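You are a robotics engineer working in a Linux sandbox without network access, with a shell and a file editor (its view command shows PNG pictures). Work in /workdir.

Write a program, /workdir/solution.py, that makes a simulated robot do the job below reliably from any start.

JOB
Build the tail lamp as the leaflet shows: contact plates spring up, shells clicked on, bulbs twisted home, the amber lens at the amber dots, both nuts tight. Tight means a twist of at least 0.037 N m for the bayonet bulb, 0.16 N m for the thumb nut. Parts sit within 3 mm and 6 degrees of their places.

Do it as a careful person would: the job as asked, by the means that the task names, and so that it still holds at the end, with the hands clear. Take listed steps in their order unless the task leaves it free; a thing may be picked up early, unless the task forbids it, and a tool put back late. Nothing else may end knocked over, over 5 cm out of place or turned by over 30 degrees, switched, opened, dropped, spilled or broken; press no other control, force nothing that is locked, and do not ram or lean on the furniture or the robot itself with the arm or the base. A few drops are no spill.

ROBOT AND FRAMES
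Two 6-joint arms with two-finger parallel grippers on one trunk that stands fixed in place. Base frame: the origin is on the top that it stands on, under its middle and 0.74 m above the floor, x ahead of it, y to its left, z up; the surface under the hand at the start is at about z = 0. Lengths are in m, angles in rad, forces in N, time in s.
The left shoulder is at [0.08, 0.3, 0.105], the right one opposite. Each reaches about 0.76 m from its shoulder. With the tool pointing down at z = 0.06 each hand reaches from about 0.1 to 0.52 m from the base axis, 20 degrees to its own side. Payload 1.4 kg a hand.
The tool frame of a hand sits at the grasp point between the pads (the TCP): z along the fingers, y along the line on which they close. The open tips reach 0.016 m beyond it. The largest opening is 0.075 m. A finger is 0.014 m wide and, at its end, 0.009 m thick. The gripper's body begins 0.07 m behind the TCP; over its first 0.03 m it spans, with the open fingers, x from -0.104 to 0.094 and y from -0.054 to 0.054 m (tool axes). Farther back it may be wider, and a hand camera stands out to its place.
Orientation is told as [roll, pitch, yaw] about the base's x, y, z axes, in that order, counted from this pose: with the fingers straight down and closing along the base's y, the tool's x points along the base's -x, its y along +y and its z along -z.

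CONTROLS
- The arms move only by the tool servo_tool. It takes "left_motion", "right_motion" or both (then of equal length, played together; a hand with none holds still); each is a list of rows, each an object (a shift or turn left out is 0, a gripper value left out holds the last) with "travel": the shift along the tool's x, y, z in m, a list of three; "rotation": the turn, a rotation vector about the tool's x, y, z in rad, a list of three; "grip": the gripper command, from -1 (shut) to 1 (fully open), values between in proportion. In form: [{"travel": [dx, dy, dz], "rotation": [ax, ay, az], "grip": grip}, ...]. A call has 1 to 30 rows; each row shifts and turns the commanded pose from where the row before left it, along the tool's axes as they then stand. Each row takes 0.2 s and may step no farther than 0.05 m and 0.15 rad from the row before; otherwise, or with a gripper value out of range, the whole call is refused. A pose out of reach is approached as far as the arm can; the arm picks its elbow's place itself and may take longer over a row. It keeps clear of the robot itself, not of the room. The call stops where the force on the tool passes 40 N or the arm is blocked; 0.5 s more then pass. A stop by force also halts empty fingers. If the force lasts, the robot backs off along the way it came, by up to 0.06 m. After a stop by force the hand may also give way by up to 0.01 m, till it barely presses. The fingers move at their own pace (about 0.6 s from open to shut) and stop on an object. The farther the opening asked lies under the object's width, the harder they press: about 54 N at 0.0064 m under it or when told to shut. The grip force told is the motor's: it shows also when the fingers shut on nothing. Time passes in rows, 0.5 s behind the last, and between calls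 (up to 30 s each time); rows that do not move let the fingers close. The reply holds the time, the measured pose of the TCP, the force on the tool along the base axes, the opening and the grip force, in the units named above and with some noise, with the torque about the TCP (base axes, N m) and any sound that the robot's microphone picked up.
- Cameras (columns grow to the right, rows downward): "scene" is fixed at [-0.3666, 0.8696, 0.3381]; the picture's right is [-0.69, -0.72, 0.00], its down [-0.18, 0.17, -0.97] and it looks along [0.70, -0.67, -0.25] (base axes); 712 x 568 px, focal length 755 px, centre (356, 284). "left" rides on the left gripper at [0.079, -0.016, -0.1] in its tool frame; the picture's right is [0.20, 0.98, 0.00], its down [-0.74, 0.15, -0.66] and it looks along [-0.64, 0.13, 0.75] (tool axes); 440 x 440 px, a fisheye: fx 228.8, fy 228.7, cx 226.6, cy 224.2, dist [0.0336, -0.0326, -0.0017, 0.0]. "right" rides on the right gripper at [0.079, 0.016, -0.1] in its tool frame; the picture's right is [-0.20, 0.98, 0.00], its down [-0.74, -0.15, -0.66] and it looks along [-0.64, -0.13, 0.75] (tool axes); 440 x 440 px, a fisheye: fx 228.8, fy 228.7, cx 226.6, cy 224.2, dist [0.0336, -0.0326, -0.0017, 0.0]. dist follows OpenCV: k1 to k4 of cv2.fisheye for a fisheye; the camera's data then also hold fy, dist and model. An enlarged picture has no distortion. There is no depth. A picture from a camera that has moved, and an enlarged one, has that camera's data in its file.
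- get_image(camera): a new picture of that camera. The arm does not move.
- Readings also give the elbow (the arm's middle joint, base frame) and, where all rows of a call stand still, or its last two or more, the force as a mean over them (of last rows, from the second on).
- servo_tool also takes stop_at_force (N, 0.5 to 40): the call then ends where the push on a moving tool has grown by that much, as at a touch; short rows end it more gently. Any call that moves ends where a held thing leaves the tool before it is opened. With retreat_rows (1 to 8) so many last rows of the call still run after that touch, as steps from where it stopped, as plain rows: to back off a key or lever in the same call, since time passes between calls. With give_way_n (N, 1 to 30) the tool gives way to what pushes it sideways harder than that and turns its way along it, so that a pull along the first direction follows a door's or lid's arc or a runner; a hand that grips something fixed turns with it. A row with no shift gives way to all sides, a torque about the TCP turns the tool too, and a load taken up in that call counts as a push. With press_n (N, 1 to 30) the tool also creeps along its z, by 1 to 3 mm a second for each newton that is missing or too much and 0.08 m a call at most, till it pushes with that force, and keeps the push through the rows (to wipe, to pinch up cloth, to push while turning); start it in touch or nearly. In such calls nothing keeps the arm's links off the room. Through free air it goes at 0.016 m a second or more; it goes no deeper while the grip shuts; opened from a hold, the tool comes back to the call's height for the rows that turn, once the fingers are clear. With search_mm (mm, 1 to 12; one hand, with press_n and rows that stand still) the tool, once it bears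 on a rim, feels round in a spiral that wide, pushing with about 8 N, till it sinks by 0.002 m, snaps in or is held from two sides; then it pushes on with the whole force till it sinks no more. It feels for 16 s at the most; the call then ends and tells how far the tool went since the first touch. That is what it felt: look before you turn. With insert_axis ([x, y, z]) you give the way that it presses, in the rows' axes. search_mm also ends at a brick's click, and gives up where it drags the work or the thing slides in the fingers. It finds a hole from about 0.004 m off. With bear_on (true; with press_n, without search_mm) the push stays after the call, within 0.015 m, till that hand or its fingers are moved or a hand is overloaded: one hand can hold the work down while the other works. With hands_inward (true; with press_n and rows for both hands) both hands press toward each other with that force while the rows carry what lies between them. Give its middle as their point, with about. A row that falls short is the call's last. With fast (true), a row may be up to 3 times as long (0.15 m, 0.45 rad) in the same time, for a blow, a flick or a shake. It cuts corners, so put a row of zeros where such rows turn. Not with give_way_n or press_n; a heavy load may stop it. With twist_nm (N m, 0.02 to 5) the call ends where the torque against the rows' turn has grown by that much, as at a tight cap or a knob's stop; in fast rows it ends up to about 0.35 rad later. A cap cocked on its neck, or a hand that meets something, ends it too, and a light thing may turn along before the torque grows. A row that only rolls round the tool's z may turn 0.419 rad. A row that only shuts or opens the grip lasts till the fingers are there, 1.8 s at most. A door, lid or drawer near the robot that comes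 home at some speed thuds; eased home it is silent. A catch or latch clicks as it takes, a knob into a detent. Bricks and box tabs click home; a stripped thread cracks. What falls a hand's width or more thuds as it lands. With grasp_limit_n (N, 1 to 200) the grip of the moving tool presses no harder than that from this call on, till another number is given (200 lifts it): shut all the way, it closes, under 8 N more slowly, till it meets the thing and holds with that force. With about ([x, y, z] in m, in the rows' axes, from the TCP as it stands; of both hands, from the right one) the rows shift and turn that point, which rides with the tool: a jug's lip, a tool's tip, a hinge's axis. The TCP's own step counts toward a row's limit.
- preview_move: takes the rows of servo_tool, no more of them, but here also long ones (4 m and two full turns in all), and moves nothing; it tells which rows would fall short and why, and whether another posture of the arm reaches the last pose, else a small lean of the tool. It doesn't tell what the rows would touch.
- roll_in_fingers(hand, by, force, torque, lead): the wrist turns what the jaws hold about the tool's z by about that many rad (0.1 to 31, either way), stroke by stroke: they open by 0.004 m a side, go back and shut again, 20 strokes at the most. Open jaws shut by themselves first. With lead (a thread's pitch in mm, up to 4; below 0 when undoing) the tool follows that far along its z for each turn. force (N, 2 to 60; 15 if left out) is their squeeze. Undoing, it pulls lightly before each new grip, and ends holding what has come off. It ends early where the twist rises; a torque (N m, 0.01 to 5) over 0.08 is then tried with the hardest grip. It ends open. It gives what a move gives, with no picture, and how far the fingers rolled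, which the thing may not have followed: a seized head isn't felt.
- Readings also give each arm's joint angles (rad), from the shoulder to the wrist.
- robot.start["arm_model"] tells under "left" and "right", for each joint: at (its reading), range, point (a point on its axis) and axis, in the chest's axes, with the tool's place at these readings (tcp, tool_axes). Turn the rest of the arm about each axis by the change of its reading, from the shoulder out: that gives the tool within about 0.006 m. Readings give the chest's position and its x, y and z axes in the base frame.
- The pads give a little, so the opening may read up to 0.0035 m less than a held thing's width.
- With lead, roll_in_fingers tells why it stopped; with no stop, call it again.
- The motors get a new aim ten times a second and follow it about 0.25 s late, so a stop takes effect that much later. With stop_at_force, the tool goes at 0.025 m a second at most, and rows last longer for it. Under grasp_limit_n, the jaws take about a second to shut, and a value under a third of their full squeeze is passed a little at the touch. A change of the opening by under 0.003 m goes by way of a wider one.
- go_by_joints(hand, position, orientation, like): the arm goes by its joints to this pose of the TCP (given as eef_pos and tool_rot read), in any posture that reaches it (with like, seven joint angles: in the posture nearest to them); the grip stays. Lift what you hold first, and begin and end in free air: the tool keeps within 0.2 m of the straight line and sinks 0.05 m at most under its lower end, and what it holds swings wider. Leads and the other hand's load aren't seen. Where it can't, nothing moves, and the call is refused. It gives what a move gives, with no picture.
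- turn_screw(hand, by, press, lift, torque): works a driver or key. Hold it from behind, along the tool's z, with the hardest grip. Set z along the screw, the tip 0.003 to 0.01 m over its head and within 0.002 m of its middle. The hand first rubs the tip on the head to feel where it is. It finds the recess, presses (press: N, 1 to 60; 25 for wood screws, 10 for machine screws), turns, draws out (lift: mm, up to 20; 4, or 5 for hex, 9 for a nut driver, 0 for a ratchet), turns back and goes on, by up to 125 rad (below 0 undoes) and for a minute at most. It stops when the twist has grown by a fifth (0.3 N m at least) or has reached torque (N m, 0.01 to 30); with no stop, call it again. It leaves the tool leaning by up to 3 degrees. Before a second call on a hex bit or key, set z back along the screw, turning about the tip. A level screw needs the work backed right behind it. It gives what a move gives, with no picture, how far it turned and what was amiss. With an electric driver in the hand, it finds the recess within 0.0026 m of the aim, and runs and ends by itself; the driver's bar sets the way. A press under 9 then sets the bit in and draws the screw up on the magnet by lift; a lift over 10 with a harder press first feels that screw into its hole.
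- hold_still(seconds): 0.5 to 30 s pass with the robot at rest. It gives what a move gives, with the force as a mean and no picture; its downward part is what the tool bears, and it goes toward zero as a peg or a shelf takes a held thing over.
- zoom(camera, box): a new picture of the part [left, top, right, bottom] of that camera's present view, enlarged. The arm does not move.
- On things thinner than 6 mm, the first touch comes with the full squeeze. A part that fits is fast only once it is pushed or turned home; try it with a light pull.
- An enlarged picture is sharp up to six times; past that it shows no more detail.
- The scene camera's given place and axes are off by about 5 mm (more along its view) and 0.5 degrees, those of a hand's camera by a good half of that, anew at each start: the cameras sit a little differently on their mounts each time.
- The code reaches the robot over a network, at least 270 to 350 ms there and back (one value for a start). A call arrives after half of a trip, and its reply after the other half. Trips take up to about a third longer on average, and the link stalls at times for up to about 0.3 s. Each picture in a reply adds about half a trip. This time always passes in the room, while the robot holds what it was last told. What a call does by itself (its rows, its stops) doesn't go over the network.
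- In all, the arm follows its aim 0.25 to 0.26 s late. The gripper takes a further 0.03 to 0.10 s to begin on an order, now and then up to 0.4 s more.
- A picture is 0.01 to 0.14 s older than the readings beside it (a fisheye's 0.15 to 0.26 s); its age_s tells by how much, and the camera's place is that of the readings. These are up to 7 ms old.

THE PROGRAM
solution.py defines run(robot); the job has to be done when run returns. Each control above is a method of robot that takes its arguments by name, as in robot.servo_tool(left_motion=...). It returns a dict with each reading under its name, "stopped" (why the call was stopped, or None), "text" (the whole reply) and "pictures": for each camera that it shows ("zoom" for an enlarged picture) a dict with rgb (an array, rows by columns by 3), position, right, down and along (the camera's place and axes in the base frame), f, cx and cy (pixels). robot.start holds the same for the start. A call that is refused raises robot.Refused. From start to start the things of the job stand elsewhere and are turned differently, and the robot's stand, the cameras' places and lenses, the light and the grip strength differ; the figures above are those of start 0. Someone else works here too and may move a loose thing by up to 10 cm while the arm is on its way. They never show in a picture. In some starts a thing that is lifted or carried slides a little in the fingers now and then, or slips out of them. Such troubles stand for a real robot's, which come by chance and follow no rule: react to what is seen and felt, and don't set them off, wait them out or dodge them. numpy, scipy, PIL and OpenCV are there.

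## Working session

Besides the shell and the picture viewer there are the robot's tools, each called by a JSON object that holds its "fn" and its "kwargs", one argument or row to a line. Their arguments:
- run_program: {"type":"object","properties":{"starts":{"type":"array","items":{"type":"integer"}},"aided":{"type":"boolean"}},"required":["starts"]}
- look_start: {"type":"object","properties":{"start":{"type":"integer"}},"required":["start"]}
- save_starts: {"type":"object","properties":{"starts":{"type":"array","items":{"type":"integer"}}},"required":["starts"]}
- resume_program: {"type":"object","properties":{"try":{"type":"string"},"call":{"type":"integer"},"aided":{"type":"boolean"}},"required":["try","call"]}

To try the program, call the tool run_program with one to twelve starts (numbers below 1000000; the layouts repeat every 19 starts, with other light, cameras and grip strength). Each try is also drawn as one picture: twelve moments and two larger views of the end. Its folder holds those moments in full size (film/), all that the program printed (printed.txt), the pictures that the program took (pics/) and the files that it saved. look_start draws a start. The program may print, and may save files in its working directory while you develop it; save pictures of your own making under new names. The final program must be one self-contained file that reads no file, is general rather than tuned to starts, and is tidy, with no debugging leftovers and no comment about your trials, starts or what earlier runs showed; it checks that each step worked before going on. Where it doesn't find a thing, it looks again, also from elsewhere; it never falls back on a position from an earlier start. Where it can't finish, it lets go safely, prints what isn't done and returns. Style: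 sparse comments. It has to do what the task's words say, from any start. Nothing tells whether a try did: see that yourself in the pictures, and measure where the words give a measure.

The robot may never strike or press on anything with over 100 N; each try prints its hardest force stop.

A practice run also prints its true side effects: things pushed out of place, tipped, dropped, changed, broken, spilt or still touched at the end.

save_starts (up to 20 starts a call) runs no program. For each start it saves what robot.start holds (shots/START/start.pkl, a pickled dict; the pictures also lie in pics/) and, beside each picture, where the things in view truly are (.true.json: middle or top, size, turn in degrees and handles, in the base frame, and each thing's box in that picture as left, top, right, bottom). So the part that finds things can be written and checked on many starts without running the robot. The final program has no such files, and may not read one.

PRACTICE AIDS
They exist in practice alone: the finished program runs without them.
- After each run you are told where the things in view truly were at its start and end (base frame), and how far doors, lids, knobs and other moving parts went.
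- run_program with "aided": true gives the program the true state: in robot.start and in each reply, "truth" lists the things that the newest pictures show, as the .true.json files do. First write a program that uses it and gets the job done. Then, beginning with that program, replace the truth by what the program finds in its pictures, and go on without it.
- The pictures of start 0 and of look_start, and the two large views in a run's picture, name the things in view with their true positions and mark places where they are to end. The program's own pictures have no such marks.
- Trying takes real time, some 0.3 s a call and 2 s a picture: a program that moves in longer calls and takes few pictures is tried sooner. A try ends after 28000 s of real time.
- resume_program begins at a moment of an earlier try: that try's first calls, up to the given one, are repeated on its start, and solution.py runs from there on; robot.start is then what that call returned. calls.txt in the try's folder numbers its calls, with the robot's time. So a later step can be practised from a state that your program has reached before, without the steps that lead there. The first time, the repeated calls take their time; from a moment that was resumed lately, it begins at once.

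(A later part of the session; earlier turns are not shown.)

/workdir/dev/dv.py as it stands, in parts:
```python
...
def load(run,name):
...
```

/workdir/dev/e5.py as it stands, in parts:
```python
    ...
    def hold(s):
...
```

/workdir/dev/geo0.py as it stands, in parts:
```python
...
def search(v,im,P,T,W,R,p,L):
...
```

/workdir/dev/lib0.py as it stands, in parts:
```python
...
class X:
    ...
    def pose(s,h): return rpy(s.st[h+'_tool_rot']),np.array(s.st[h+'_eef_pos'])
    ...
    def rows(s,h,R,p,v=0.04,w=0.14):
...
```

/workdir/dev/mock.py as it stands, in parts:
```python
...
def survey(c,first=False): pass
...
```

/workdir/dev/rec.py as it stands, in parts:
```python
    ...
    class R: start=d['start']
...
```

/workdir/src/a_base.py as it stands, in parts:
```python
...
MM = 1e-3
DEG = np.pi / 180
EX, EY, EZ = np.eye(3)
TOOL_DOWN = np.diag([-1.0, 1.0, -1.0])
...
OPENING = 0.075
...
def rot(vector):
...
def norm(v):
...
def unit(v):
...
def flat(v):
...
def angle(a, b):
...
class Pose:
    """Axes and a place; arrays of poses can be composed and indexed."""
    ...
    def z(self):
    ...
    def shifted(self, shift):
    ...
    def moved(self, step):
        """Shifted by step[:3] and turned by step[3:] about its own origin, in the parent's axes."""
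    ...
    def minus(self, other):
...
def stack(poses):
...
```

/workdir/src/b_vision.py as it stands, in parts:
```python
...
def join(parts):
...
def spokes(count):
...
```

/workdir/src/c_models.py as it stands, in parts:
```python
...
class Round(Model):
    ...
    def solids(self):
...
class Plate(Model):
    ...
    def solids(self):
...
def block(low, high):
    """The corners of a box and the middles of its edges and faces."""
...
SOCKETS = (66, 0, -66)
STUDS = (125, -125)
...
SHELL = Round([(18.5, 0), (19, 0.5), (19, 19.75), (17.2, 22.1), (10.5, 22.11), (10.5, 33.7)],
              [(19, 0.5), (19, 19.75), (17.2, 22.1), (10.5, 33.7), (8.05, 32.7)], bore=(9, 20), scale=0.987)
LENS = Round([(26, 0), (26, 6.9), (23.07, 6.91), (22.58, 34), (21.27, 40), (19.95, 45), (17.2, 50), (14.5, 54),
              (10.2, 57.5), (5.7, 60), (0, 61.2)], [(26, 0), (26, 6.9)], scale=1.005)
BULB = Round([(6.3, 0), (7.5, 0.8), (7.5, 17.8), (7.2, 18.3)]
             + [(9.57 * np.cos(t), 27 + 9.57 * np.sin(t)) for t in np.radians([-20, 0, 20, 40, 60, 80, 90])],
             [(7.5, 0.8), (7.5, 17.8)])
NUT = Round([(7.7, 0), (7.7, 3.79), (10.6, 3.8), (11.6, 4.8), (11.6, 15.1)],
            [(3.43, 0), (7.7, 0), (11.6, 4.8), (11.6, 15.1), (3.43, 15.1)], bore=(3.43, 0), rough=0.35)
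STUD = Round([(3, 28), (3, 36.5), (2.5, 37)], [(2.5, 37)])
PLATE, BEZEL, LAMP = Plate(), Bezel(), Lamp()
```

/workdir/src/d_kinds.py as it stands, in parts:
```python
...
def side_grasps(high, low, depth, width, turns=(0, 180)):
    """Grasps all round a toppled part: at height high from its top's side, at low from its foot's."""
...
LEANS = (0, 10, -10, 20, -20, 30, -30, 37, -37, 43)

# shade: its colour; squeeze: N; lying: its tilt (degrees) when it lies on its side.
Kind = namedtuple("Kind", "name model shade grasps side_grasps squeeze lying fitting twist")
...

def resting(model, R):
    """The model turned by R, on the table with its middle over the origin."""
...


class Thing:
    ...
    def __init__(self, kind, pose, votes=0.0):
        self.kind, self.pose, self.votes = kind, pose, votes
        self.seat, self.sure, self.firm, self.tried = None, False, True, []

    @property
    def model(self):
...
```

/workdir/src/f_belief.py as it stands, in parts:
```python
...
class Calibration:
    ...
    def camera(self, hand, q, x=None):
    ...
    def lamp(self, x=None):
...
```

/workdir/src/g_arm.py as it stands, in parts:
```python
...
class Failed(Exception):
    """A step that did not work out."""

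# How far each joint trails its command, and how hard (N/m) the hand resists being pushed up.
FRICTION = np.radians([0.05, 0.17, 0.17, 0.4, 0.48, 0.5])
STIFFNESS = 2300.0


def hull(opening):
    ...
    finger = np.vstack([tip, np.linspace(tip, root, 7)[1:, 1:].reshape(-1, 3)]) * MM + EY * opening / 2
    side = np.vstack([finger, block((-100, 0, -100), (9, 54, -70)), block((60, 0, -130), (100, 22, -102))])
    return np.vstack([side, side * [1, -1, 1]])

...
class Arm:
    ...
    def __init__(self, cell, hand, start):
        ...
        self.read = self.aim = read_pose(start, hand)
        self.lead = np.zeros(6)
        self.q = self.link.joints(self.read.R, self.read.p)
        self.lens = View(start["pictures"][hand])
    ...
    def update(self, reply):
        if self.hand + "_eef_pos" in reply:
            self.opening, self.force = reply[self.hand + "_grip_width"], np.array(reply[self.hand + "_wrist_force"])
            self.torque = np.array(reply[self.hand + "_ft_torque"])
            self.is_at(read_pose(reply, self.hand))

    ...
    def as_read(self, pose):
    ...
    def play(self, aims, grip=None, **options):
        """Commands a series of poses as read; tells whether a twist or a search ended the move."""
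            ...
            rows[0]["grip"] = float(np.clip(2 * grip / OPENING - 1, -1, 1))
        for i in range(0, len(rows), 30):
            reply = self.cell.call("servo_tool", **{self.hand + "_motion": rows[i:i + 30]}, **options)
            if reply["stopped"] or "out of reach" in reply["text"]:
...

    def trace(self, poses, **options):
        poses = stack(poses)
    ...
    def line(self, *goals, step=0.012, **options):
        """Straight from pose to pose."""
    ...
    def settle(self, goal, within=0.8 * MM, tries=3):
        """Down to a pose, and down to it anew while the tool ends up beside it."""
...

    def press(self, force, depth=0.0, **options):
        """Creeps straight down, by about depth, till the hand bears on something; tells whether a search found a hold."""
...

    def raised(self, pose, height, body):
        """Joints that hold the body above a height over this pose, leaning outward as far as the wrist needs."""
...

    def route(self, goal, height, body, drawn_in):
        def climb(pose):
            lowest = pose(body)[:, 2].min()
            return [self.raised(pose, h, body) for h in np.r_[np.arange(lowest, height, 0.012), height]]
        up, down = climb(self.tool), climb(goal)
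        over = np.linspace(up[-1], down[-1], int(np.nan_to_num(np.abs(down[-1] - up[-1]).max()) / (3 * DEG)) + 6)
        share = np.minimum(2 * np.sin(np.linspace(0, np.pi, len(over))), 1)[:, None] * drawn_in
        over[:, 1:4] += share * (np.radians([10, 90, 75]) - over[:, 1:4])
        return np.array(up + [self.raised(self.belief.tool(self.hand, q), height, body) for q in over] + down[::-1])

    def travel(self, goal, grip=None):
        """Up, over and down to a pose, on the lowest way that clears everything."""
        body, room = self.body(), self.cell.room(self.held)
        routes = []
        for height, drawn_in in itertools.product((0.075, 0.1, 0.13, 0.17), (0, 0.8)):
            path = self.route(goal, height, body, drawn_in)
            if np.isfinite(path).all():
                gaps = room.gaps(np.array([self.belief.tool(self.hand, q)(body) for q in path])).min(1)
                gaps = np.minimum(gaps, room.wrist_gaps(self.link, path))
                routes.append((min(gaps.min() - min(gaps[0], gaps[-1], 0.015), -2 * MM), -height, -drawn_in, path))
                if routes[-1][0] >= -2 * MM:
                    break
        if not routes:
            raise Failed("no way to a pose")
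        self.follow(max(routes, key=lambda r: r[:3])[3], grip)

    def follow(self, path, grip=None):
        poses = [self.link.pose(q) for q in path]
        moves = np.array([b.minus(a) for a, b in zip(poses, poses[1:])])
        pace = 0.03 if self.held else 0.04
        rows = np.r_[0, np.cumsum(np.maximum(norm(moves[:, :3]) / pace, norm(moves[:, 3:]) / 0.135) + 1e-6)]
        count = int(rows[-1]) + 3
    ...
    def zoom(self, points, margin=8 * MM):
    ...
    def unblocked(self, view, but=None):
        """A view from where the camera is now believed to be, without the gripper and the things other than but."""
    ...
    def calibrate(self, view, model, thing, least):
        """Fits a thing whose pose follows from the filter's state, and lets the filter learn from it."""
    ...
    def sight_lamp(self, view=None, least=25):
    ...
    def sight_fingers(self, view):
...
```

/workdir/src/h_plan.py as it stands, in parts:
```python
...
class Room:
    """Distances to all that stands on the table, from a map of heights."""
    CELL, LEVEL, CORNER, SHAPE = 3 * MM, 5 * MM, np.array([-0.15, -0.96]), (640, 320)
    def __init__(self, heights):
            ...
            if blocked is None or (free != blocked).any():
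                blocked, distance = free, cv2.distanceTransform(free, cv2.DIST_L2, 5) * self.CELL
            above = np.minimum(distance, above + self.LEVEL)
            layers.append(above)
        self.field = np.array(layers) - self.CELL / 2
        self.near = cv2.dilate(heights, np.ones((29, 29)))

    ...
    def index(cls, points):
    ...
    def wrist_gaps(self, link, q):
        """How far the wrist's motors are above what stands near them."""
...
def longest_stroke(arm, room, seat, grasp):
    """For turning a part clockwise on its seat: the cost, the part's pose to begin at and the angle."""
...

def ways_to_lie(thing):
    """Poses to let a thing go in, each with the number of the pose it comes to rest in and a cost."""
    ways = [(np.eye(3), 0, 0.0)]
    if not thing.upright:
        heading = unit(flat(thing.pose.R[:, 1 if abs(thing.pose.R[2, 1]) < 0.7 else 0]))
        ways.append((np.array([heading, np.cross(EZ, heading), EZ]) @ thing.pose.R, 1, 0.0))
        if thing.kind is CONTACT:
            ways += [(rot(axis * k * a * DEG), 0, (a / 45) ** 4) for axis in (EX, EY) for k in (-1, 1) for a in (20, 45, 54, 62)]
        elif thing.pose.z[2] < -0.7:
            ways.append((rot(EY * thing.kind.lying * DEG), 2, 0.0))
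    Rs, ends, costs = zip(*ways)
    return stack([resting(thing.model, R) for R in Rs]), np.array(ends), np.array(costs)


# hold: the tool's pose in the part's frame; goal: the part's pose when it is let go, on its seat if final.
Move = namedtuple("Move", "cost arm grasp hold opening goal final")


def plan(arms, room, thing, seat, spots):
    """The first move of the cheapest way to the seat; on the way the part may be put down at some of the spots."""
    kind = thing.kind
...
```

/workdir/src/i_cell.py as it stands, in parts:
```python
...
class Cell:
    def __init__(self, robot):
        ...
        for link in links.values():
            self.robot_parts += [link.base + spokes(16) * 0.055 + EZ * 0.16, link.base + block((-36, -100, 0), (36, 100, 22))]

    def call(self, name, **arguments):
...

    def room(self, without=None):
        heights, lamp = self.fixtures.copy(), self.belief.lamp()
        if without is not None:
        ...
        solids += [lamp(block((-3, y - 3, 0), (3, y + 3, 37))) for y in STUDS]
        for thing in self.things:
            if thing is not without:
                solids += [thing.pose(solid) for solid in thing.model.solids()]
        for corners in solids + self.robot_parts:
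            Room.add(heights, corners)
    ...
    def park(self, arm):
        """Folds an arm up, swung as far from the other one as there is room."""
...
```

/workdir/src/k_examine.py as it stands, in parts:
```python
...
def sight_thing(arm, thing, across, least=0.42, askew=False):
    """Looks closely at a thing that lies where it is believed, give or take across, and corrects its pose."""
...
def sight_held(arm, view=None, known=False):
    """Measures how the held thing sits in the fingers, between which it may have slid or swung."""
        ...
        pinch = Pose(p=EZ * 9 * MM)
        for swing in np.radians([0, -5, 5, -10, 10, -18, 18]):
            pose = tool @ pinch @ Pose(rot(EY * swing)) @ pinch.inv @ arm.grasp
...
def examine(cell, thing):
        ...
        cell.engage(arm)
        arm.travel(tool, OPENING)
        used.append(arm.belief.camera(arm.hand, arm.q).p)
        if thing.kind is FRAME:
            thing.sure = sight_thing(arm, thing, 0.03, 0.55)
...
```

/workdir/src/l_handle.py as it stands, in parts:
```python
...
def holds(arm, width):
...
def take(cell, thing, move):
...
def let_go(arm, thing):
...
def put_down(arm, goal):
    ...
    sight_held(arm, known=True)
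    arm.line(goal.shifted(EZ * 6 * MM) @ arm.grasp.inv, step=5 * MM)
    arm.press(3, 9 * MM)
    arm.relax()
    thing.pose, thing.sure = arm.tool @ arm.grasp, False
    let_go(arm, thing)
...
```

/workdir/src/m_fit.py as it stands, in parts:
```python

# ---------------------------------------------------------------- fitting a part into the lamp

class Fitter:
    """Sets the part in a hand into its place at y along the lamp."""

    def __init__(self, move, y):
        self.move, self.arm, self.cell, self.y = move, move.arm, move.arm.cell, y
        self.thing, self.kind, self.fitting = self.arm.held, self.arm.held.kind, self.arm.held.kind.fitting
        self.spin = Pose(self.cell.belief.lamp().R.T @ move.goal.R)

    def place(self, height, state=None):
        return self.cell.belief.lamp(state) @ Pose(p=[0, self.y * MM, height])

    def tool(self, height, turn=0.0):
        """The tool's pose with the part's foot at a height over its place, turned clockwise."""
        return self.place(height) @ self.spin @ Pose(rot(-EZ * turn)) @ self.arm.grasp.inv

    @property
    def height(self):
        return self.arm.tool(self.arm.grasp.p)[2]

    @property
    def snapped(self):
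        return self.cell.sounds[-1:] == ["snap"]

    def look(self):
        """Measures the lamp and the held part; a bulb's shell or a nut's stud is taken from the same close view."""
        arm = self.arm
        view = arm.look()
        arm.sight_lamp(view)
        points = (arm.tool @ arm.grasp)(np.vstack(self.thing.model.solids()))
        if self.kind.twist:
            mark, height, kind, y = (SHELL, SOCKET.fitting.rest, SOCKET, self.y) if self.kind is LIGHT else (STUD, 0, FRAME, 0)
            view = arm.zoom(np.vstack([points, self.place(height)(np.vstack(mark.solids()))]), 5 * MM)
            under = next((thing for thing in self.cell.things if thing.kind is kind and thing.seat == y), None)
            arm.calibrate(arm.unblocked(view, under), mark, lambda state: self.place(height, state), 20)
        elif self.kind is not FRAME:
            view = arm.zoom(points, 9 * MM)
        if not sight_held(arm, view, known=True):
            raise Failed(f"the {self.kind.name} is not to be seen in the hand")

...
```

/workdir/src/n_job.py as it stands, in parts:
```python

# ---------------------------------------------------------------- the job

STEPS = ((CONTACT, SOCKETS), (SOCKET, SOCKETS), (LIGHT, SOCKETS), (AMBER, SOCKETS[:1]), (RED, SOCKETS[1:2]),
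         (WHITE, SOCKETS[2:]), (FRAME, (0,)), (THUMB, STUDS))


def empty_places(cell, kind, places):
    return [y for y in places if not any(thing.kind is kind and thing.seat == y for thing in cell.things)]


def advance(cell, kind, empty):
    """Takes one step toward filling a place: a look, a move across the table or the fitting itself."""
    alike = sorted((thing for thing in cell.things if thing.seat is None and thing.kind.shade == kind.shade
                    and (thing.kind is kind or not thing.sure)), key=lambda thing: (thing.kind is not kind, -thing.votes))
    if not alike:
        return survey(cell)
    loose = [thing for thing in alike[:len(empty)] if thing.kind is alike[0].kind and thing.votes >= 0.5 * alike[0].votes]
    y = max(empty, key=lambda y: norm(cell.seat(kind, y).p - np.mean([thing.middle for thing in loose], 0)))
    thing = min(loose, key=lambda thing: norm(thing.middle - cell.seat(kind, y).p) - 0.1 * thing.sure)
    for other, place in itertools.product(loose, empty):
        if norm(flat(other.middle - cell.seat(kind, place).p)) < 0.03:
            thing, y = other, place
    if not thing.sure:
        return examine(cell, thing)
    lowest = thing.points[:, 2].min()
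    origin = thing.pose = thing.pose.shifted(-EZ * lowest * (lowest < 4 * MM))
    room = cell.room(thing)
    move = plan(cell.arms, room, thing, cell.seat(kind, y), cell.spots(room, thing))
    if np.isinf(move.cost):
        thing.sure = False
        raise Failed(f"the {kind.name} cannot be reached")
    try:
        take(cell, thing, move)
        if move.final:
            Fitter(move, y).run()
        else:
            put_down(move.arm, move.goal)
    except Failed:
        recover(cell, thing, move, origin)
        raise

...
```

```bash
cd /workdir; for s in 0 8 18 17 4; do python3 - <<EOF
import re
L=open('runs/026_start$s/log.txt').read().split('\n')
for i,l in enumerate(L):
    if re.search('>> (entered|STUCK) (contact|socket)',l):
        pre=[x for x in L[max(0,i-7):i] if 'press_n' in x]
        f=lambda x:re.sub(r' +',' ',re.search(r'\[[^]]*\]',x)[0]).split()[-1].strip(']') +(' S' if 'search' in x else ' p')+('!' if 'sank' in x or 'snap' in x else '')
        look=[x for x in L[max(0,i-16):i] if '>> look' in x][-1]
        g=lambda x:re.sub(r' +',' ',re.sub(r'tilt \d+ toolx \[[^]]*\]','',x[x.index('est'):]))
        print($s,l.split()[2],l.split()[3][:3],l.split()[4],'|',g(look),'|',[re.sub(r'[ ]+',' ',f(x)) for x in pre],g(l))
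    if '>> sits' in l: print('     ',re.sub(' +',' ',l))
EOF
done 2>&1 | cut -c1-170
```

```text
0 entered con -66 | est [ 0.7 -0.1 29. ] true 1 -1 29 31.0 1 | ['40.6 p'] est [-0.1 1.1 19.4] true 0 0 20 31.0 1
      80 >> sits True [ 0.1 0.4 0.5 -0.9 0.3 0.1]
8 entered con -66 | est [-0.4 -0.3 27.9] true 0 0 28 150.0 1 | [' p'] est [-0.8 -0.8 18.6] true -1 0 20 150.0 1
      76 >> sits True [-0.5 -0.7 0. 0.1 -0.1 0.1]
8 entered con 0 | est [ 1.2 -0.4 28.5] true 0 -1 29 -61.0 3 | ['40.2 p'] est [ 0.1 -1.3 18.9] true 0 0 20 -59.0 2
      104 >> sits True [-0.1 -0.2 0. -0.5 0.2 0.8]
8 entered con 66 | est [-0.5 -0.9 27.6] true -1 -1 28 45.0 0 | ['41.5 p'] est [-0.7 0.4 19.1] true 0 1 20 45.0 0
      149 >> sits True [-0.1 1. 0.3 0.6 0.8 -0.2]
8 entered soc -66 | est [-1.3 0.3 39.9] true -1 1 40 15.0 0 | ['39.9 p!'] est [-0.6 -1.3 13.9] true 0 0 16 15.0 0
8 entered soc 0 | est [ 1.2 -1.5 43.7] true 1 -2 44 19.0 1 | [' p!'] est [-0.4 0.5 14.4] true 0 0 16 19.0 0
8 entered soc 66 | est [ 0.2 0.4 41.5] true 1 0 42 66.0 0 | ['39.4 p!'] est [-1.2 0.1 14.5] true 0 0 16 67.0 0
18 entered con -66 | est [-0.1 -0.6 27.9] true 0 -2 28 90.0 0 | ['46.5 p'] est [-0.4 -0. 19.5] true 0 0 20 90.0 1
      92 >> sits True [ 1.2 0.3 0.2 0.1 -0.7 -0. ]
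18 entered con 0 | est [ 0.2 1.3 29.7] true 1 1 30 -75.0 1 | ['43.1 p'] est [-0.3 -0.2 19. ] true 0 0 20 -75.0 1
      121 >> sits True [-0.6 0.9 0.4 -0.1 0.8 0. ]
18 entered con 66 | est [-0.4 1. 25.9] true 0 1 25 30.0 1 | ['41.5 p'] est [-0.5 -0.7 20. ] true 1 0 20 30.0 0
      148 >> sits True [ 0.1 1.2 0.6 0.1 -0.3 -2. ]
18 entered soc -66 | est [ 0.4 0.6 42. ] true 0 0 42 8.0 0 | ['43.5 p!'] est [-0.7 0.7 14.2] true 0 0 16 8.0 0
18 entered soc 0 | est [ 0.3 0.2 41.9] true 0 0 42 -58.0 0 | ['38.2 p!'] est [-0.6 -0.5 14.9] true 0 0 16 -58.0 0
18 entered soc 66 | est [-0.6 0.8 38.9] true 0 0 39 49.0 0 | ['36.9 p!'] est [-1.2 -0.2 12.8] true 0 0 16 49.0 0
17 entered con -66 | est [ 1.2 0.6 28.3] true 1 1 29 149.0 2 | ['47.7 p'] est [-1.5 -2.4 18.7] true -1 0 20 149.0 2
      73 >> sits True [-0.5 -0.8 -0.1 -1.2 1. 0.1]
17 STUCK con 0 | est [ 0.6 1.9 27.9] true 0 3 29 -120.0 1 | ['43.7 p', '43.2 S'] est [-0.4 0.3 21.1] true 0 2 22 -119.0 2
17 entered con 0 | est [ 7.4 -4.4 28.1] true 7 -3 29 -120.0 1 | [' p'] est [ 0.7 0.5 18. ] true 0 1 20 -120.0 1
      109 >> sits True [-1.1 0.2 1.5 -0.5 0.8 -0.2]
17 entered con 66 | est [-1. 0.7 28.7] true -1 1 29 75.0 0 | ['40.3 p'] est [ 0. 0.3 18.8] true 0 1 20 75.0 0
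      135 >> sits True [-0.6 0.3 0.1 0.3 1. -0.2]
17 entered soc -66 | est [-0.3 0.5 42.1] true 0 0 42 124.0 0 | [' p!'] est [-0.8 -0.8 15.1] true 0 0 16 124.0 0
17 entered soc 0 | est [-0.7 0.1 41.8] true 0 -1 42 -59.0 0 | ['39.7 p', '38.8 S!'] est [-0.9 -0.3 15.3] true 0 0 16 -61.0 0
17 entered soc 66 | est [ 0.1 -0.8 41.5] true 0 -2 42 -1.0 0 | ['38.2 p!'] est [-0.1 0.4 14.7] true 0 0 16 -1.0 0
4 entered con -66 | est [-0.6 0.6 29.3] true 0 0 29 60.0 1 | ['41.5 p'] est [-0.1 1. 19.7] true 0 0 20 60.0 1
      72 >> sits True [ 0. 0.7 0.2 -0.1 0.6 -0.1]
4 entered con 0 | est [ 1.2 -1.9 28.8] true 1 -2 29 30.0 1 | ['41.8 p'] est [ 0. 0.9 19.3] true 0 0 20 30.0 0
      99 >> sits True [-0.4 0.3 0.5 -0.1 0.3 -0.1]
4 entered con 66 | est [ 0.6 1.2 29.3] true 0 1 30 -90.0 1 | ['40.4 p'] est [-0.7 -0.4 19.7] true -1 1 20 -90.0 1
      127 >> sits True [-0.8 0.3 0.1 -0.4 0.6 -0.2]
4 entered soc -66 | est [-0.4 -1.5 40. ] true 0 -2 40 -31.0 0 | ['47.7 p', '41.1 S!'] est [-0.2 0.3 16. ] true 0 0 16 -31.0 0
4 entered soc 0 | est [ 0.2 -1.1 41.9] true 0 -1 42 53.0 0 | ['46.6 p', '40.6 S!'] est [-0.7 0.9 15.4] true 0 0 16 54.0 0
4 STUCK soc 66 | est [-0.2 0.6 42. ] true 0 1 43 84.0 0 | ['45.8 p', ' S'] est [-2.2 1.2 22. ] true -3 1 23 84.0 1
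4 STUCK soc 66 | est [ 5. 5.7 42.7] true 4 7 42 84.0 2 | ['45.5 p', '45.6 S'] est [-2.3 -0.1 21.8] true -3 1 23 84.0 0
4 entered soc 66 | est [ 8.2 2.2 40.8] true 7 3 40 84.0 2 | ['38.5 p!'] est [-0. -0.5 14.7] true -1 0 16 84.0 0
```

```bash
cd /workdir; cp -r src old/src_026; python3 - <<'EOF'
import re
def sub(f,a,b,n=1):
    s=open('src/'+f).read();assert s.count(a)>=1,(f,a);open('src/'+f,'w').write(s.replace(a,b,n))
def cut(f,a,b,new):
    s=open('src/'+f).read();i=s.index(a);j=s.index(b,i) if b else len(s);open('src/'+f,'w').write(s[:i]+new+s[j:])
g='g_arm.py'
sub(g,'''# How far each joint trails its command, and how hard (N/m) the hand resists being pushed up.
FRICTION = np.radians([0.05, 0.17, 0.17, 0.4, 0.48, 0.5])
STIFFNESS = 2300.0
''','''# How far each joint trails its command, and how far a pressing hand creeps in a row for each newton.
FRICTION = np.radians([0.05, 0.17, 0.17, 0.4, 0.48, 0.5])
CREEP = 0.3 * MM
''')
sub(g,'''    side = np.vstack([finger, block((-100, 0, -100), (9, 54, -70)), block((60, 0, -130), (100, 22, -102))])
''','''    camera = np.vstack([block((60, 0, -130), (100, 22, -102)), np.array([(88, 0, -92), (88, 22, -92)]) * MM])
    side = np.vstack([finger, block((-100, 0, -100), (9, 54, -70)), camera])
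''')
sub(g,'''            self.opening, self.force = reply[self.hand + "_grip_width"], np.array(reply[self.hand + "_wrist_force"])
            self.torque = np.array(reply[self.hand + "_ft_torque"])
''','''            self.opening, self.angles = reply[self.hand + "_grip_width"], list(reply[self.hand + "_joint angles"])
''')
cut(g,'''        for i in range(0, len(rows), 30):
''','''    def trace(''','''        if then is not None:
            rows.append({"grip": float(np.clip(2 * then / OPENING - 1, -1, 1))})
        for i in range(0, len(rows), 30):
            reply = self.cell.call("servo_tool", **{self.hand + "_motion": rows[i:i + 30]}, **options)
            if reply["stopped"] or "out of reach" in reply["text"]:
                self.relax()
                if re.search("twist|torque|it sank|held from two|drag|slid", reply["stopped"] or ""):
                    return True
                miss = aims[-1].minus(self.read)
                if reply["stopped"] or norm(miss[:3]) > 4 * MM or norm(miss[3:]) > 3 * DEG:
                    raise Failed(f"the {self.hand} hand did not get where it was sent")
                return False
        self.aim = aims[-1]
        if "press_n" in options:
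            self.relax()
        return False

    def relax(self):
        """Makes the present pose the commanded one, which takes the push off what the hand touches."""
        self.aim = self.read
        orientation = Rotation.from_matrix(self.read.R @ TOOL_DOWN).as_euler("xyz").tolist()
        with contextlib.suppress(Failed):
            self.cell.call("go_by_joints", hand=self.hand, position=self.read.p.tolist(), orientation=orientation,
                           like=self.angles)

    def grip(self, opening, **options):
        self.play([self.aim], opening, **options)

    def steer(self, path, grip=None, free=True, **options):
        """Along joint angles from the present ones on, each joint led by as much as its friction holds it back."""
        if not np.isfinite(path).all():
            raise Failed("a pose is out of reach")
        path = np.clip(path, self.link.limits[:, 0] + 1.3 * DEG, self.link.limits[:, 1] - 1.3 * DEG)
        padded = np.vstack([path[0], path, path[-1]])
        way = np.tanh((padded[3:] - padded[:-3]) / (0.08 * DEG))
        aims = [self.link.pose(q).moved(self.lead) for q in path[1:] + FRICTION * way]
        ended = self.play(aims + aims[-1:] * 2, grip, **options)
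        if free:
            most = np.repeat([3.5 * MM, 0.7 * DEG], 3)
            self.lead = np.clip(self.lead + 0.6 * np.clip(self.link.pose(path[-1]).minus(self.read), -most, most), -most, most)
        return ended

''')
sub(g,'''        if then is not None:
            rows.append({"grip": float(np.clip(2 * then / OPENING - 1, -1, 1))})
''','')
cut(g,'    def press(','    def raised(','''    def pushing(self, force):
        """The options of a move that keeps pushing straight down."""
        down = unit(self.as_read(self.tool.shifted(-EZ * 0.01)).p - self.read.p)
        return dict(press_n=force, insert_axis=(down @ self.aim.R).tolist())

    def press(self, force, depth=0.0, sway=0.0):
        """Creeps down by up to depth till the hand bears on something, swaying to and fro along ever new lines."""
        count = 5 + int(depth / (CREEP * force))
        beat = np.arange(1, 1 + (count + 3) // 4 * 4) * np.pi / 4
        self.heading += 2.0
        lines = self.heading + beat // np.pi * 0.8
        shifts = sway * np.sin(beat)[:, None] * np.c_[np.cos(lines), np.sin(lines), 0 * lines]
        self.play([self.aim.shifted(shift) for shift in shifts], **self.pushing(force))

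    def seek(self, force, radius):
        """Feels round for the hole under what the hand holds."""
        self.play([self.aim] * 20, search_mm=radius, **self.pushing(force))

''')
sub(g,"        self.lead = np.zeros(6)\n","        self.lead, self.heading = np.zeros(6), 0.0\n")
cut(g,'    def route(','    def follow(','''    def route(self, goal, height, body, drawn_in):
        """Joints that climb to a height, draw the arm in, swing it round, stretch it out and come down."""
        def climb(pose):
            lowest = pose(body)[:, 2].min()
            return [self.raised(pose, h, body) for h in np.r_[np.arange(lowest, height, 0.012), height]]
        up, down = climb(self.tool), climb(goal)
        corners = np.array([up[-1], up[-1], down[-1], down[-1]])
        corners[1:3, 1:4] += drawn_in * (np.radians([0, 95, 85]) - corners[1:3, 1:4])
        over = np.vstack([np.linspace(a, b, int(np.nan_to_num(np.abs(b - a).max()) / (2.5 * DEG)) + 3)
                          for a, b in zip(corners, corners[1:])])
        return np.array(up + [self.raised(self.belief.tool(self.hand, q), height, body) for q in over] + down[::-1])

    def travel(self, goal, grip=None):
        """Up, over and down to a pose, on the lowest way that clears everything."""
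        body, room, routes = self.body(), self.cell.room(self.held), []
        for drawn_in, height in itertools.product((0, 0.5, 1), (0.075, 0.1, 0.13, 0.17)):
            path = self.route(goal, height, body, drawn_in)
            if np.isfinite(path).all():
                points = np.array([self.belief.tool(self.hand, q)(body) for q in path])
                gaps = np.minimum(room.gaps(points).min(1), room.wrist_gaps(self.link, path))
                way = np.r_[0, np.cumsum(norm(np.diff(points[:, 0], axis=0)))]
                wanted = np.minimum(np.minimum(gaps[0] + 0.1 * way, gaps[-1] + 0.1 * (way[-1] - way)), 0.015)
                if gaps.min() > min(gaps[0], gaps[-1], 0) - 3 * MM:
                    routes.append(((gaps - wanted).min() - 0.003 * way[-1], path))
                    if (gaps - wanted).min() > -3 * MM:
                        break
        if not routes:
            raise Failed("there is no clear way to a pose")
        self.follow(max(routes, key=lambda route: route[0])[1], grip)

''')
h='h_plan.py'
sub(h,'"""Distances to all that stands on the table, from a map of heights."""','"""Distances to all that stands on the table, below zero inside it, from a map of heights."""')
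sub(h,'''                blocked, distance = free, cv2.distanceTransform(free, cv2.DIST_L2, 5) * self.CELL
            above = np.minimum(distance, above + self.LEVEL)
            layers.append(above)
        self.field = np.array(layers) - self.CELL / 2
''','''                outside, inside = (cv2.distanceTransform(mask, cv2.DIST_L2, 5) for mask in (free, 1 - free))
                blocked, distance = free, (outside - np.maximum(inside - 1, 0)) * self.CELL
            above = np.minimum(distance, np.maximum(above, 0) + self.LEVEL)
            layers.append(above)
        self.field = np.array(layers) - self.CELL / 2
''')
cut(h,'def ways_to_lie','# hold: the tool','''def ways_to_lie(thing):
    """Poses to let a thing go in, each with the number of the pose it comes to rest in and a cost."""
    def way(R, end, cost=0.0, fall=0):
        return resting(thing.model, R).shifted(EZ * fall * MM), end, cost
    ways = [way(np.eye(3), 0)]
    if not thing.upright:
        heading = unit(flat(thing.pose.R[:, 1 if abs(thing.pose.R[2, 1]) < 0.7 else 0]))
        ways.append(way(np.array([heading, np.cross(EZ, heading), EZ]) @ thing.pose.R, 1))
        if thing.kind is CONTACT:
            ways += [way(rot(axis * k * a * DEG), 0, (a / 45) ** 4 + fall / 4, fall) for axis in (EX, EY) for k in (-1, 1)
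                     for a, fall in ((20, 0), (45, 0), (54, 0), (62, 0), (54, 8), (60, 14))]
        elif thing.pose.z[2] < -0.7:
            ways += [way(rot(EY * thing.kind.lying * DEG), 2, fall / 4, fall) for fall in (0, 12)]
        else:
            ways.append(way(np.eye(3), 0, 3.0, 5))
    poses, ends, costs = zip(*ways)
    return stack(poses), np.array(ends), np.array(costs)


''')
sub(h,'''        else:
            ways.append(way(np.eye(3), 0, 3.0, 5))
''','')
sub(h,'''            ways += [way(rot(EY * thing.kind.lying * DEG), 2, fall / 4, fall) for fall in (0, 12)]
''','''            ways += [way(rot(EY * thing.kind.lying * DEG), 2, fall / 4, fall) for fall in (0, 10)]
''')
i='i_cell.py'
sub(i,'spokes(16) * 0.055 + EZ * 0.16','spokes(16) * 0.06 + EZ * 0.16')
sub(i,'''        for thing in self.things:
            if thing is not without:
                solids += [thing.pose(solid) for solid in thing.model.solids()]
''','''        for thing in self.things:
            if thing is not without and not self.is_spurious(thing):
                solids += [thing.pose(solid) for solid in thing.model.solids()]
''')
sub(i,'''    def room(self, without=None):
''','''    def is_spurious(self, thing):
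        """Whether a thing was seldom seen and the job has no part of its colour left over for it."""
        alike = [other for other in self.things if other.kind.shade == thing.kind.shade and other.votes > thing.votes]
        return thing.votes < 0.5 and len(alike) >= sum(len(kind.places) for kind in KINDS if kind.shade == thing.kind.shade)

    def room(self, without=None):
''')
d='d_kinds.py'
cut(d,"# shade: its colour","def resting",'''# places: y along the lamp (mm); shade: its colour; squeeze: N; lying: its tilt (degrees) when it lies on its side.
Kind = namedtuple("Kind", "name model places shade grasps side_grasps squeeze lying fitting twist")
# Heights of its foot: where to look on the way down, at the rim it must pass, where it comes to bear,
# the most that counts as in, and when home; push: N.
Fitting = namedtuple("Fitting", "halts rim bears inside rest push")
# least and most: how far it may take to turn home; torque: what counts as tight; pitch: m a turn.
Twist = namedtuple("Twist", "least most torque pitch")


def fitting(halts, heights, push):
    return Fitting(np.array(halts) * MM, *np.array(heights) * MM, push)


CONTACT = Kind("contact plate", PLATE, SOCKETS, "dark",
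               [grasp((-3, 0, 12.5 + abs(a) / 14), a, 9, 0.7, 1, turn) for a in LEANS for turn in (90, 270)]
               + [grasp((-3, 0, 12.5), a, 10, 28.6, 1, turn, 3.0) for a in LEANS[:7] for turn in (0, 180)],
               side_grasps(1.8, 1.8, 11.5, 26.5, (0, 90, 180, 270)), 200, None, fitting([36], (22.5, 20, 21, 20), 4), None)
SOCKET = Kind("socket shell", SHELL, SOCKETS, "slate", [grasp((0, 0, 15 + abs(a) / 15), a, 9, 38) for a in LEANS],
              side_grasps(15, 8, 9, 38), 200, 90, fitting([48], (34.5, 16, 19, 16), 10), None)
LIGHT = Kind("bulb", BULB, SOCKETS, "brass", [grasp((0, 0, 27), a, 9, 19) for a in LEANS], side_grasps(27, 27, 11.5, 19),
             16, 85.5, fitting([63], (50, 36.5, 39.5, 34.5), 4), Twist(70 * DEG, 330 * DEG, 0.07, 8 * MM))
AMBER, RED, WHITE = (Kind(name + " lens", LENS, (y,), name, [grasp((0, 0, 25), a, 4, 45.5) for a in LEANS],
                          side_grasps(25, 25, 6, 45.5), 25, 97, fitting([80], (39, 16, 18, 16), 4), None)
                     for name, y in zip(("amber", "red", "white"), SOCKETS))
FRAME = Kind("bezel", BEZEL, (0,), "grey",
             [grasp((0, y, 2.5), a, 10 - abs(a) / 15, 58, 2, 90, (y / 18) ** 2) for a in LEANS for y in (0, 33, -33, 66, -66)],
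             [], 200, None, fitting([88, 70], (53, 23, 25.5, 23), 2), None)
THUMB = Kind("thumb nut", NUT, STUDS, "brass", [grasp((0, 0, 10.5 + abs(a) / 15), a, 10, 23.6) for a in LEANS],
             side_grasps(12, 7, 11.5, 23.6), 35, 90, fitting([56], (38, 34, 36, 28), 4),
             Twist(1000 * DEG, 4000 * DEG, 0.18, 1 * MM))
KINDS = (CONTACT, SOCKET, LIGHT, AMBER, RED, WHITE, FRAME, THUMB)


''')
sub(d,"        self.seat, self.sure, self.firm, self.tried = None, False, True, []\n","        self.seat, self.sure, self.firm, self.tried, self.setbacks = None, False, True, [], 0\n")
k='k_examine.py'
sub(k,'[0, -5, 5, -10, 10, -18, 18]','[0, -5, 5, -10, 10, -18, 18] + [-28, 28, -40, 40] * (thing.kind is not FRAME)')
sub(k,'''        arm.travel(tool, OPENING)
        used.append(arm.belief.camera(arm.hand, arm.q).p)
''','''        used.append(tool(arm.belief.mounts[arm.hand].p))
        with contextlib.suppress(Failed):
            arm.travel(tool, OPENING)
''')
l='l_handle.py'
sub(l,'''    arm.line(goal.shifted(EZ * 6 * MM) @ arm.grasp.inv, step=5 * MM)
    arm.press(3, 9 * MM)
    arm.relax()
''','''    if goal(np.vstack(thing.model.solids()))[:, 2].min() > 3 * MM and not thing.upright:
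        arm.line(goal @ arm.grasp.inv, step=5 * MM)
    else:
        arm.line(goal.shifted(EZ * 6 * MM) @ arm.grasp.inv, step=5 * MM)
        arm.press(3, 0.012)
''')
open('src/m_fit.py','w').write('''

# ---------------------------------------------------------------- fitting a part into the lamp

class Fitter:
    """Sets the part in a hand into its place at y along the lamp."""
    SEARCHES = (3, 4, 5)

    def __init__(self, move, y):
        self.move, self.arm, self.cell, self.y = move, move.arm, move.arm.cell, y
        self.thing, self.kind, self.fitting = self.arm.held, self.arm.held.kind, self.arm.held.kind.fitting
        self.spin = Pose(self.cell.belief.lamp().R.T @ move.goal.R)

    def place(self, height, state=None):
        return self.cell.belief.lamp(state) @ Pose(p=[0, self.y * MM, height])

    def tool(self, height, turn=0.0):
        """The tool's pose with the part's foot at a height over its place, turned clockwise."""
        return self.place(height) @ self.spin @ Pose(rot(-EZ * turn)) @ self.arm.grasp.inv

    @property
    def held(self):
        return self.arm.tool @ self.arm.grasp

    @property
    def height(self):
        return self.held.p[2]

    def heard(self, sound):
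        return self.cell.sounds[-1:] == [sound]

    def close_view(self, view):
        return self.arm.zoom(self.held(np.vstack(self.thing.model.solids())), 9 * MM)

    def look(self):
        """Measures the lamp and the held part."""
        view = self.arm.look()
        self.arm.sight_lamp(view)
        if not sight_held(self.arm, self.close_view(view), known=True):
            raise Failed(f"the {self.kind.name} is not to be seen in the hand")

    def approach(self, aside=0.0):
        arm, halts = self.arm, self.fitting.halts
        arm.travel(above(arm, self.tool(halts[0] - 0.01).shifted(-EX * aside), halts[0]))
        self.look()
        if halts[0] > self.fitting.rim + 0.025:
            arm.line(above(arm, self.tool(halts[0] - 4 * MM), 0))
        for height in halts[1:]:
            arm.line(self.tool(height), step=3 * MM)
            self.look()

    def line_up(self):
        """To just over the rim, straight up first if the part is below it."""
        arm, over = self.arm, self.fitting.rim + 7 * MM
        rise = [arm.tool.shifted(EZ * (over - self.height))] * int(self.height < over - 4 * MM)
        arm.line(*rise, self.tool(over), step=4 * MM)
        self.look()
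        arm.settle(self.tool(self.fitting.rim + 2.5 * MM))
        self.cell.sounds.clear()

    def press(self):
        self.arm.press(self.fitting.push, self.fitting.rim - self.fitting.bears + 4 * MM)

    def enter(self, radius):
        """Presses the part down and feels round if it is stuck; tells whether it is in."""
        self.press()
        if self.height > self.fitting.inside:
            self.arm.seek(8, radius)
            sight_held(self.arm)
            return self.height < self.fitting.inside + 0.5 * MM
        return True

    def fasten(self):
        return True

    def sits_well(self):
        """Looks at a part that has been let go; only one that is plainly seen amiss is not believed to be in."""
        seat = self.thing.pose
        self.arm.sight_lamp()
        if not sight_thing(self.arm, self.thing, 5 * MM, askew=True):
            return True
        error = self.thing.pose.minus(seat)
        return norm(error[:2]) < 3.5 * MM and error[2] < 4.5 * MM and norm(error[3:5]) < 4 * DEG

    def run(self):
        self.approach()
        for radius in self.SEARCHES:
            self.line_up()
            if self.enter(radius):
                break
        else:
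            raise Failed(f"the {self.kind.name} does not go into its place")
        self.thing.pose = self.place(self.fitting.rest) @ self.spin
        try:
            self.thing.firm = self.fasten()
        finally:
            let_go(self.arm, self.thing)
        if self.sits_well():
            self.thing.seat, self.thing.pose = self.y, self.place(self.fitting.rest) @ self.spin


class ShellFitter(Fitter):
    """A shell is on once it has clicked."""
    SEARCHES = (4, 6, 6, 6)

    def enter(self, radius):
        self.press()
        if not self.heard("snap"):
            self.arm.seek(self.fitting.push, radius)
        if not self.heard("snap") and self.height < self.fitting.inside:
            self.arm.press(22)
        return self.heard("snap")

    def sits_well(self):
        return self.heard("snap")


class BezelFitter(Fitter):
    """The bezel fits closely round the lenses and tips in the fingers where it catches, so it is pressed lightly."""
    SEARCHES = (5, 6, 7)

    def close_view(self, view):
        return view

    def approach(self, aside=0.09):
        super().approach(aside)

    def enter(self, radius):
        arm, fitting, sway = self.arm, self.fitting, 0.0
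        for _ in range(10):
            before = self.height
            arm.press(fitting.push, 0.012, sway)
            self.look()
            tilt = angle(self.held.z, EZ)
            if self.height < fitting.inside and tilt < 1.5 * DEG:
                return True
            if tilt > 5 * DEG:
                return False
            sway = radius * MM * (before - self.height < 8 * MM or tilt > 1.5 * DEG)
            if not sway:
                arm.line(self.tool(self.height), free=False)
        return False


class TwistFitter(Fitter):
    """Turns a part home once it is in. Its mark is what it goes on, at a height, with the kind of part round that."""
    MARK = None

    def close_view(self, view):
        arm, (mark, height, kind) = self.arm, self.MARK
        view = arm.zoom(np.vstack([self.held(np.vstack(self.thing.model.solids())),
                                   self.place(height)(np.vstack(mark.solids()))]), 5 * MM)
        under = min((thing for thing in self.cell.things if thing.kind is kind and thing.seat is not None),
                    key=lambda thing: abs(thing.seat - self.y), default=None)
        arm.calibrate(arm.unblocked(view, under), mark, lambda state: self.place(height, state), 20)
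        return view

    def turn(self, level, start, end, sink=0.0, **options):
        """Turns the hand about the part, sinking on the way; tells at which angle a twist stopped it, if one did."""
        angles = np.linspace(start, end, int(abs(end - start) / 0.135) + 2)
        tools = [self.tool(height, turn) for height, turn in zip(np.linspace(level, level - sink, len(angles)), angles)]
        if self.arm.trace(tools[1:], **options):
            return angles[np.argmax([np.trace(tool.R @ self.arm.tool.R.T) for tool in tools])]
        return None

    def fasten(self):
        """Turns stroke by stroke till a fresh grip meets the twist at once, then on till the fingers slip."""
        arm, twist, fitting, grasp = self.arm, self.kind.twist, self.fitting, self.move.grasp
        reach = longest_stroke(arm, self.cell.room(self.thing), self.place(fitting.rest), grasp)[2]
        reach = np.clip(reach, 0.8, twist.least + 50 * DEG)
        first, turned = np.clip(self.height, fitting.bears - 2.5 * MM, fitting.bears + 1.5 * MM), 0.0

        def level(angle):
            return first - min(twist.pitch * angle / (2 * np.pi), fitting.bears - fitting.rest)
        for stroke in range(int(twist.most / reach) + 4):
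            start = level(turned) if stroke else self.height
            push = {} if stroke else arm.pushing(fitting.push)
            stop = self.turn(start, 0, reach, level(turned) - level(turned + reach) + 0.5 * MM,
                             free=False, twist_nm=twist.torque, **push)
            if stop is not None and stop < 30 * DEG and turned > twist.least:
                self.turn(self.height, stop, stop + 15 * DEG, free=False)
                return True
            turned += reach if stop is None else stop
            arm.grip(grasp.width + 9 * MM)
            arm.grasp = self.move.hold.inv
            self.turn(level(turned), reach if stop is None else stop, 0)
            arm.grip(0, grasp_limit_n=self.kind.squeeze)
            if not holds(arm, grasp.width):
                raise Failed(f"the {self.kind.name} has come off")
        return False

    def sits_well(self):
        return True


class BulbFitter(TwistFitter):
    MARK = SHELL, SOCKET.fitting.rest, SOCKET

    def fasten(self):
        """Clicks the shell back on if the twist has freed it."""
        tight = super().fasten()
        for force in (10, 20):
            if self.heard("pop"):
                self.arm.relax()
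                self.arm.press(force)
        return tight and not self.heard("pop")


class NutFitter(TwistFitter):
    MARK = STUD, 0.0, FRAME
    SEARCHES = (0, 4, 4, 5)

    def enter(self, radius):
        """A nut is on its stud if it cannot be drawn aside."""
        arm = self.arm
        self.press()
        if radius:
            arm.seek(8, radius)
            sight_held(arm)
        start = arm.tool
        arm.line(start.shifted(self.place(0).R[:, 1] * np.sign(self.y) * 0.012 + EZ * 0.5 * MM), step=4 * MM, free=False)
        caught = norm(arm.tool.p - start.p) < 7 * MM
        if caught:
            arm.line(start, free=False)
        return caught


FITTERS = {SHELL: ShellFitter, BULB: BulbFitter, BEZEL: BezelFitter, NUT: NutFitter}
''')
open('src/n_job.py','w').write('''

# ---------------------------------------------------------------- the job

def empty_places(cell, kind):
    return [y for y in kind.places if not any(thing.kind is kind and thing.seat == y for thing in cell.things)]


def choose(cell, kind):
    """The next part and its place: the farthest place and the nearest part, but others after a setback."""
    empty = empty_places(cell, kind)
    alike = sorted((thing for thing in cell.things if thing.seat is None and thing.kind.shade == kind.shade
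                    and (thing.kind is kind or not thing.sure)), key=lambda thing: (thing.kind is not kind, -thing.votes))
    if not alike:
        return None, None
    loose = [thing for thing in alike[:len(empty)] if thing.kind is alike[0].kind and thing.votes >= 0.5 * alike[0].votes]
    for thing, y in itertools.product(loose, empty):
        if norm(flat(thing.middle - cell.seat(kind, y).p)) < 0.03:
            return thing, y
    empty.sort(key=lambda y: -norm(cell.seat(kind, y).p - np.mean([thing.middle for thing in loose], 0)))
    thing = min(loose, key=lambda thing: norm(thing.middle - cell.seat(kind, empty[0]).p) - 0.1 * thing.sure
                + thing.setbacks // 2)
    return thing, empty[thing.setbacks // 2 % len(empty)]


def find_move(cell, thing, seat):
    """Plans the next move. With none, what is in the way is looked at, and later less room is asked for."""
    room = cell.room(thing)
    spots = cell.spots(room, thing)
    for _ in range(1 + min(thing.setbacks // 2, 2)):
        move = plan(cell.arms, room, thing, seat, spots)
        if np.isfinite(move.cost):
            return move
        room.field += 2.5 * MM
    thing.sure = False
    for other in cell.things[:]:
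        near = min(norm(flat(other.middle - place)) for place in (thing.middle, seat.p)) < 0.08
        if near and other is not thing and not other.sure and not cell.is_spurious(other):
            examine(cell, other)
    raise Failed(f"the {thing.kind.name} cannot be reached")


def advance(cell, thing, y):
    """Takes a part across the table toward its place, or fits it."""
    lowest = thing.points[:, 2].min()
    origin = thing.pose = thing.pose.shifted(-EZ * lowest * (lowest < 4 * MM))
    move = find_move(cell, thing, cell.seat(thing.kind, y))
    try:
        take(cell, thing, move)
        if move.final:
            FITTERS.get(thing.model, Fitter)(move, y).run()
        else:
            put_down(move.arm, move.goal)
    except Failed:
        recover(cell, thing, move, origin)
        raise


def fill(cell, kind):
    trouble = None
    for _ in range(10 + 10 * len(kind.places)):
        if not empty_places(cell, kind):
            return
        thing, y = choose(cell, kind)
        try:
            if thing is None:
                survey(cell)
            elif not thing.sure:
                examine(cell, thing)
            else:
                advance(cell, thing, y)
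        except Failed as error:
            trouble = error
            if thing is not None:
                thing.setbacks += 1
    if empty_places(cell, kind):
        raise trouble or Failed(f"no {kind.name} is to be found")


def run(robot):
    cell = Cell(robot)
    try:
        for arm in cell.arms:
            arm.sight_fingers(arm.view(robot.start["pictures"][arm.hand]))
        survey(cell, first=True)
        for kind in KINDS:
            fill(cell, kind)
    except Failed as error:
        print("Stopped:", error)
    for arm in cell.arms:
        if not arm.parked:
            with contextlib.suppress(Failed):
                cell.park(arm)
    undone = [f"{len(empty_places(cell, kind))} x {kind.name}" for kind in KINDS if empty_places(cell, kind)]
    undone += [f"a {thing.kind.name} may not be tight" for thing in cell.things if thing.seat is not None and not thing.firm]
    print("Not done: " + ", ".join(undone) if undone else "The tail lamp is built.")
''')
EOF
python3 -c "
import pickle;s=pickle.load(open('/workdir/shots/3/start.pkl','rb'));print([k for k in s], s['left_joint angles'])"
```

```text
['stopped', 'text', 't', 'left_eef_pos', 'left_tool_rot', 'left_wrist_force', 'left_ft_torque', 'left_grip_width', 'left_gripper_force', 'left_joint angles', 'left_elbow', 'right_eef_pos', 'right_tool_rot', 'right_wrist_force', 'right_ft_torque', 'right_grip_width', 'right_gripper_force', 'right_joint angles', 'right_elbow', 'chest position', 'chest axes', 'pictures', 'arm_model'] [0.003, 0.435, 0.0, 1.267, 1.431, 1.562, 0.012]
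```

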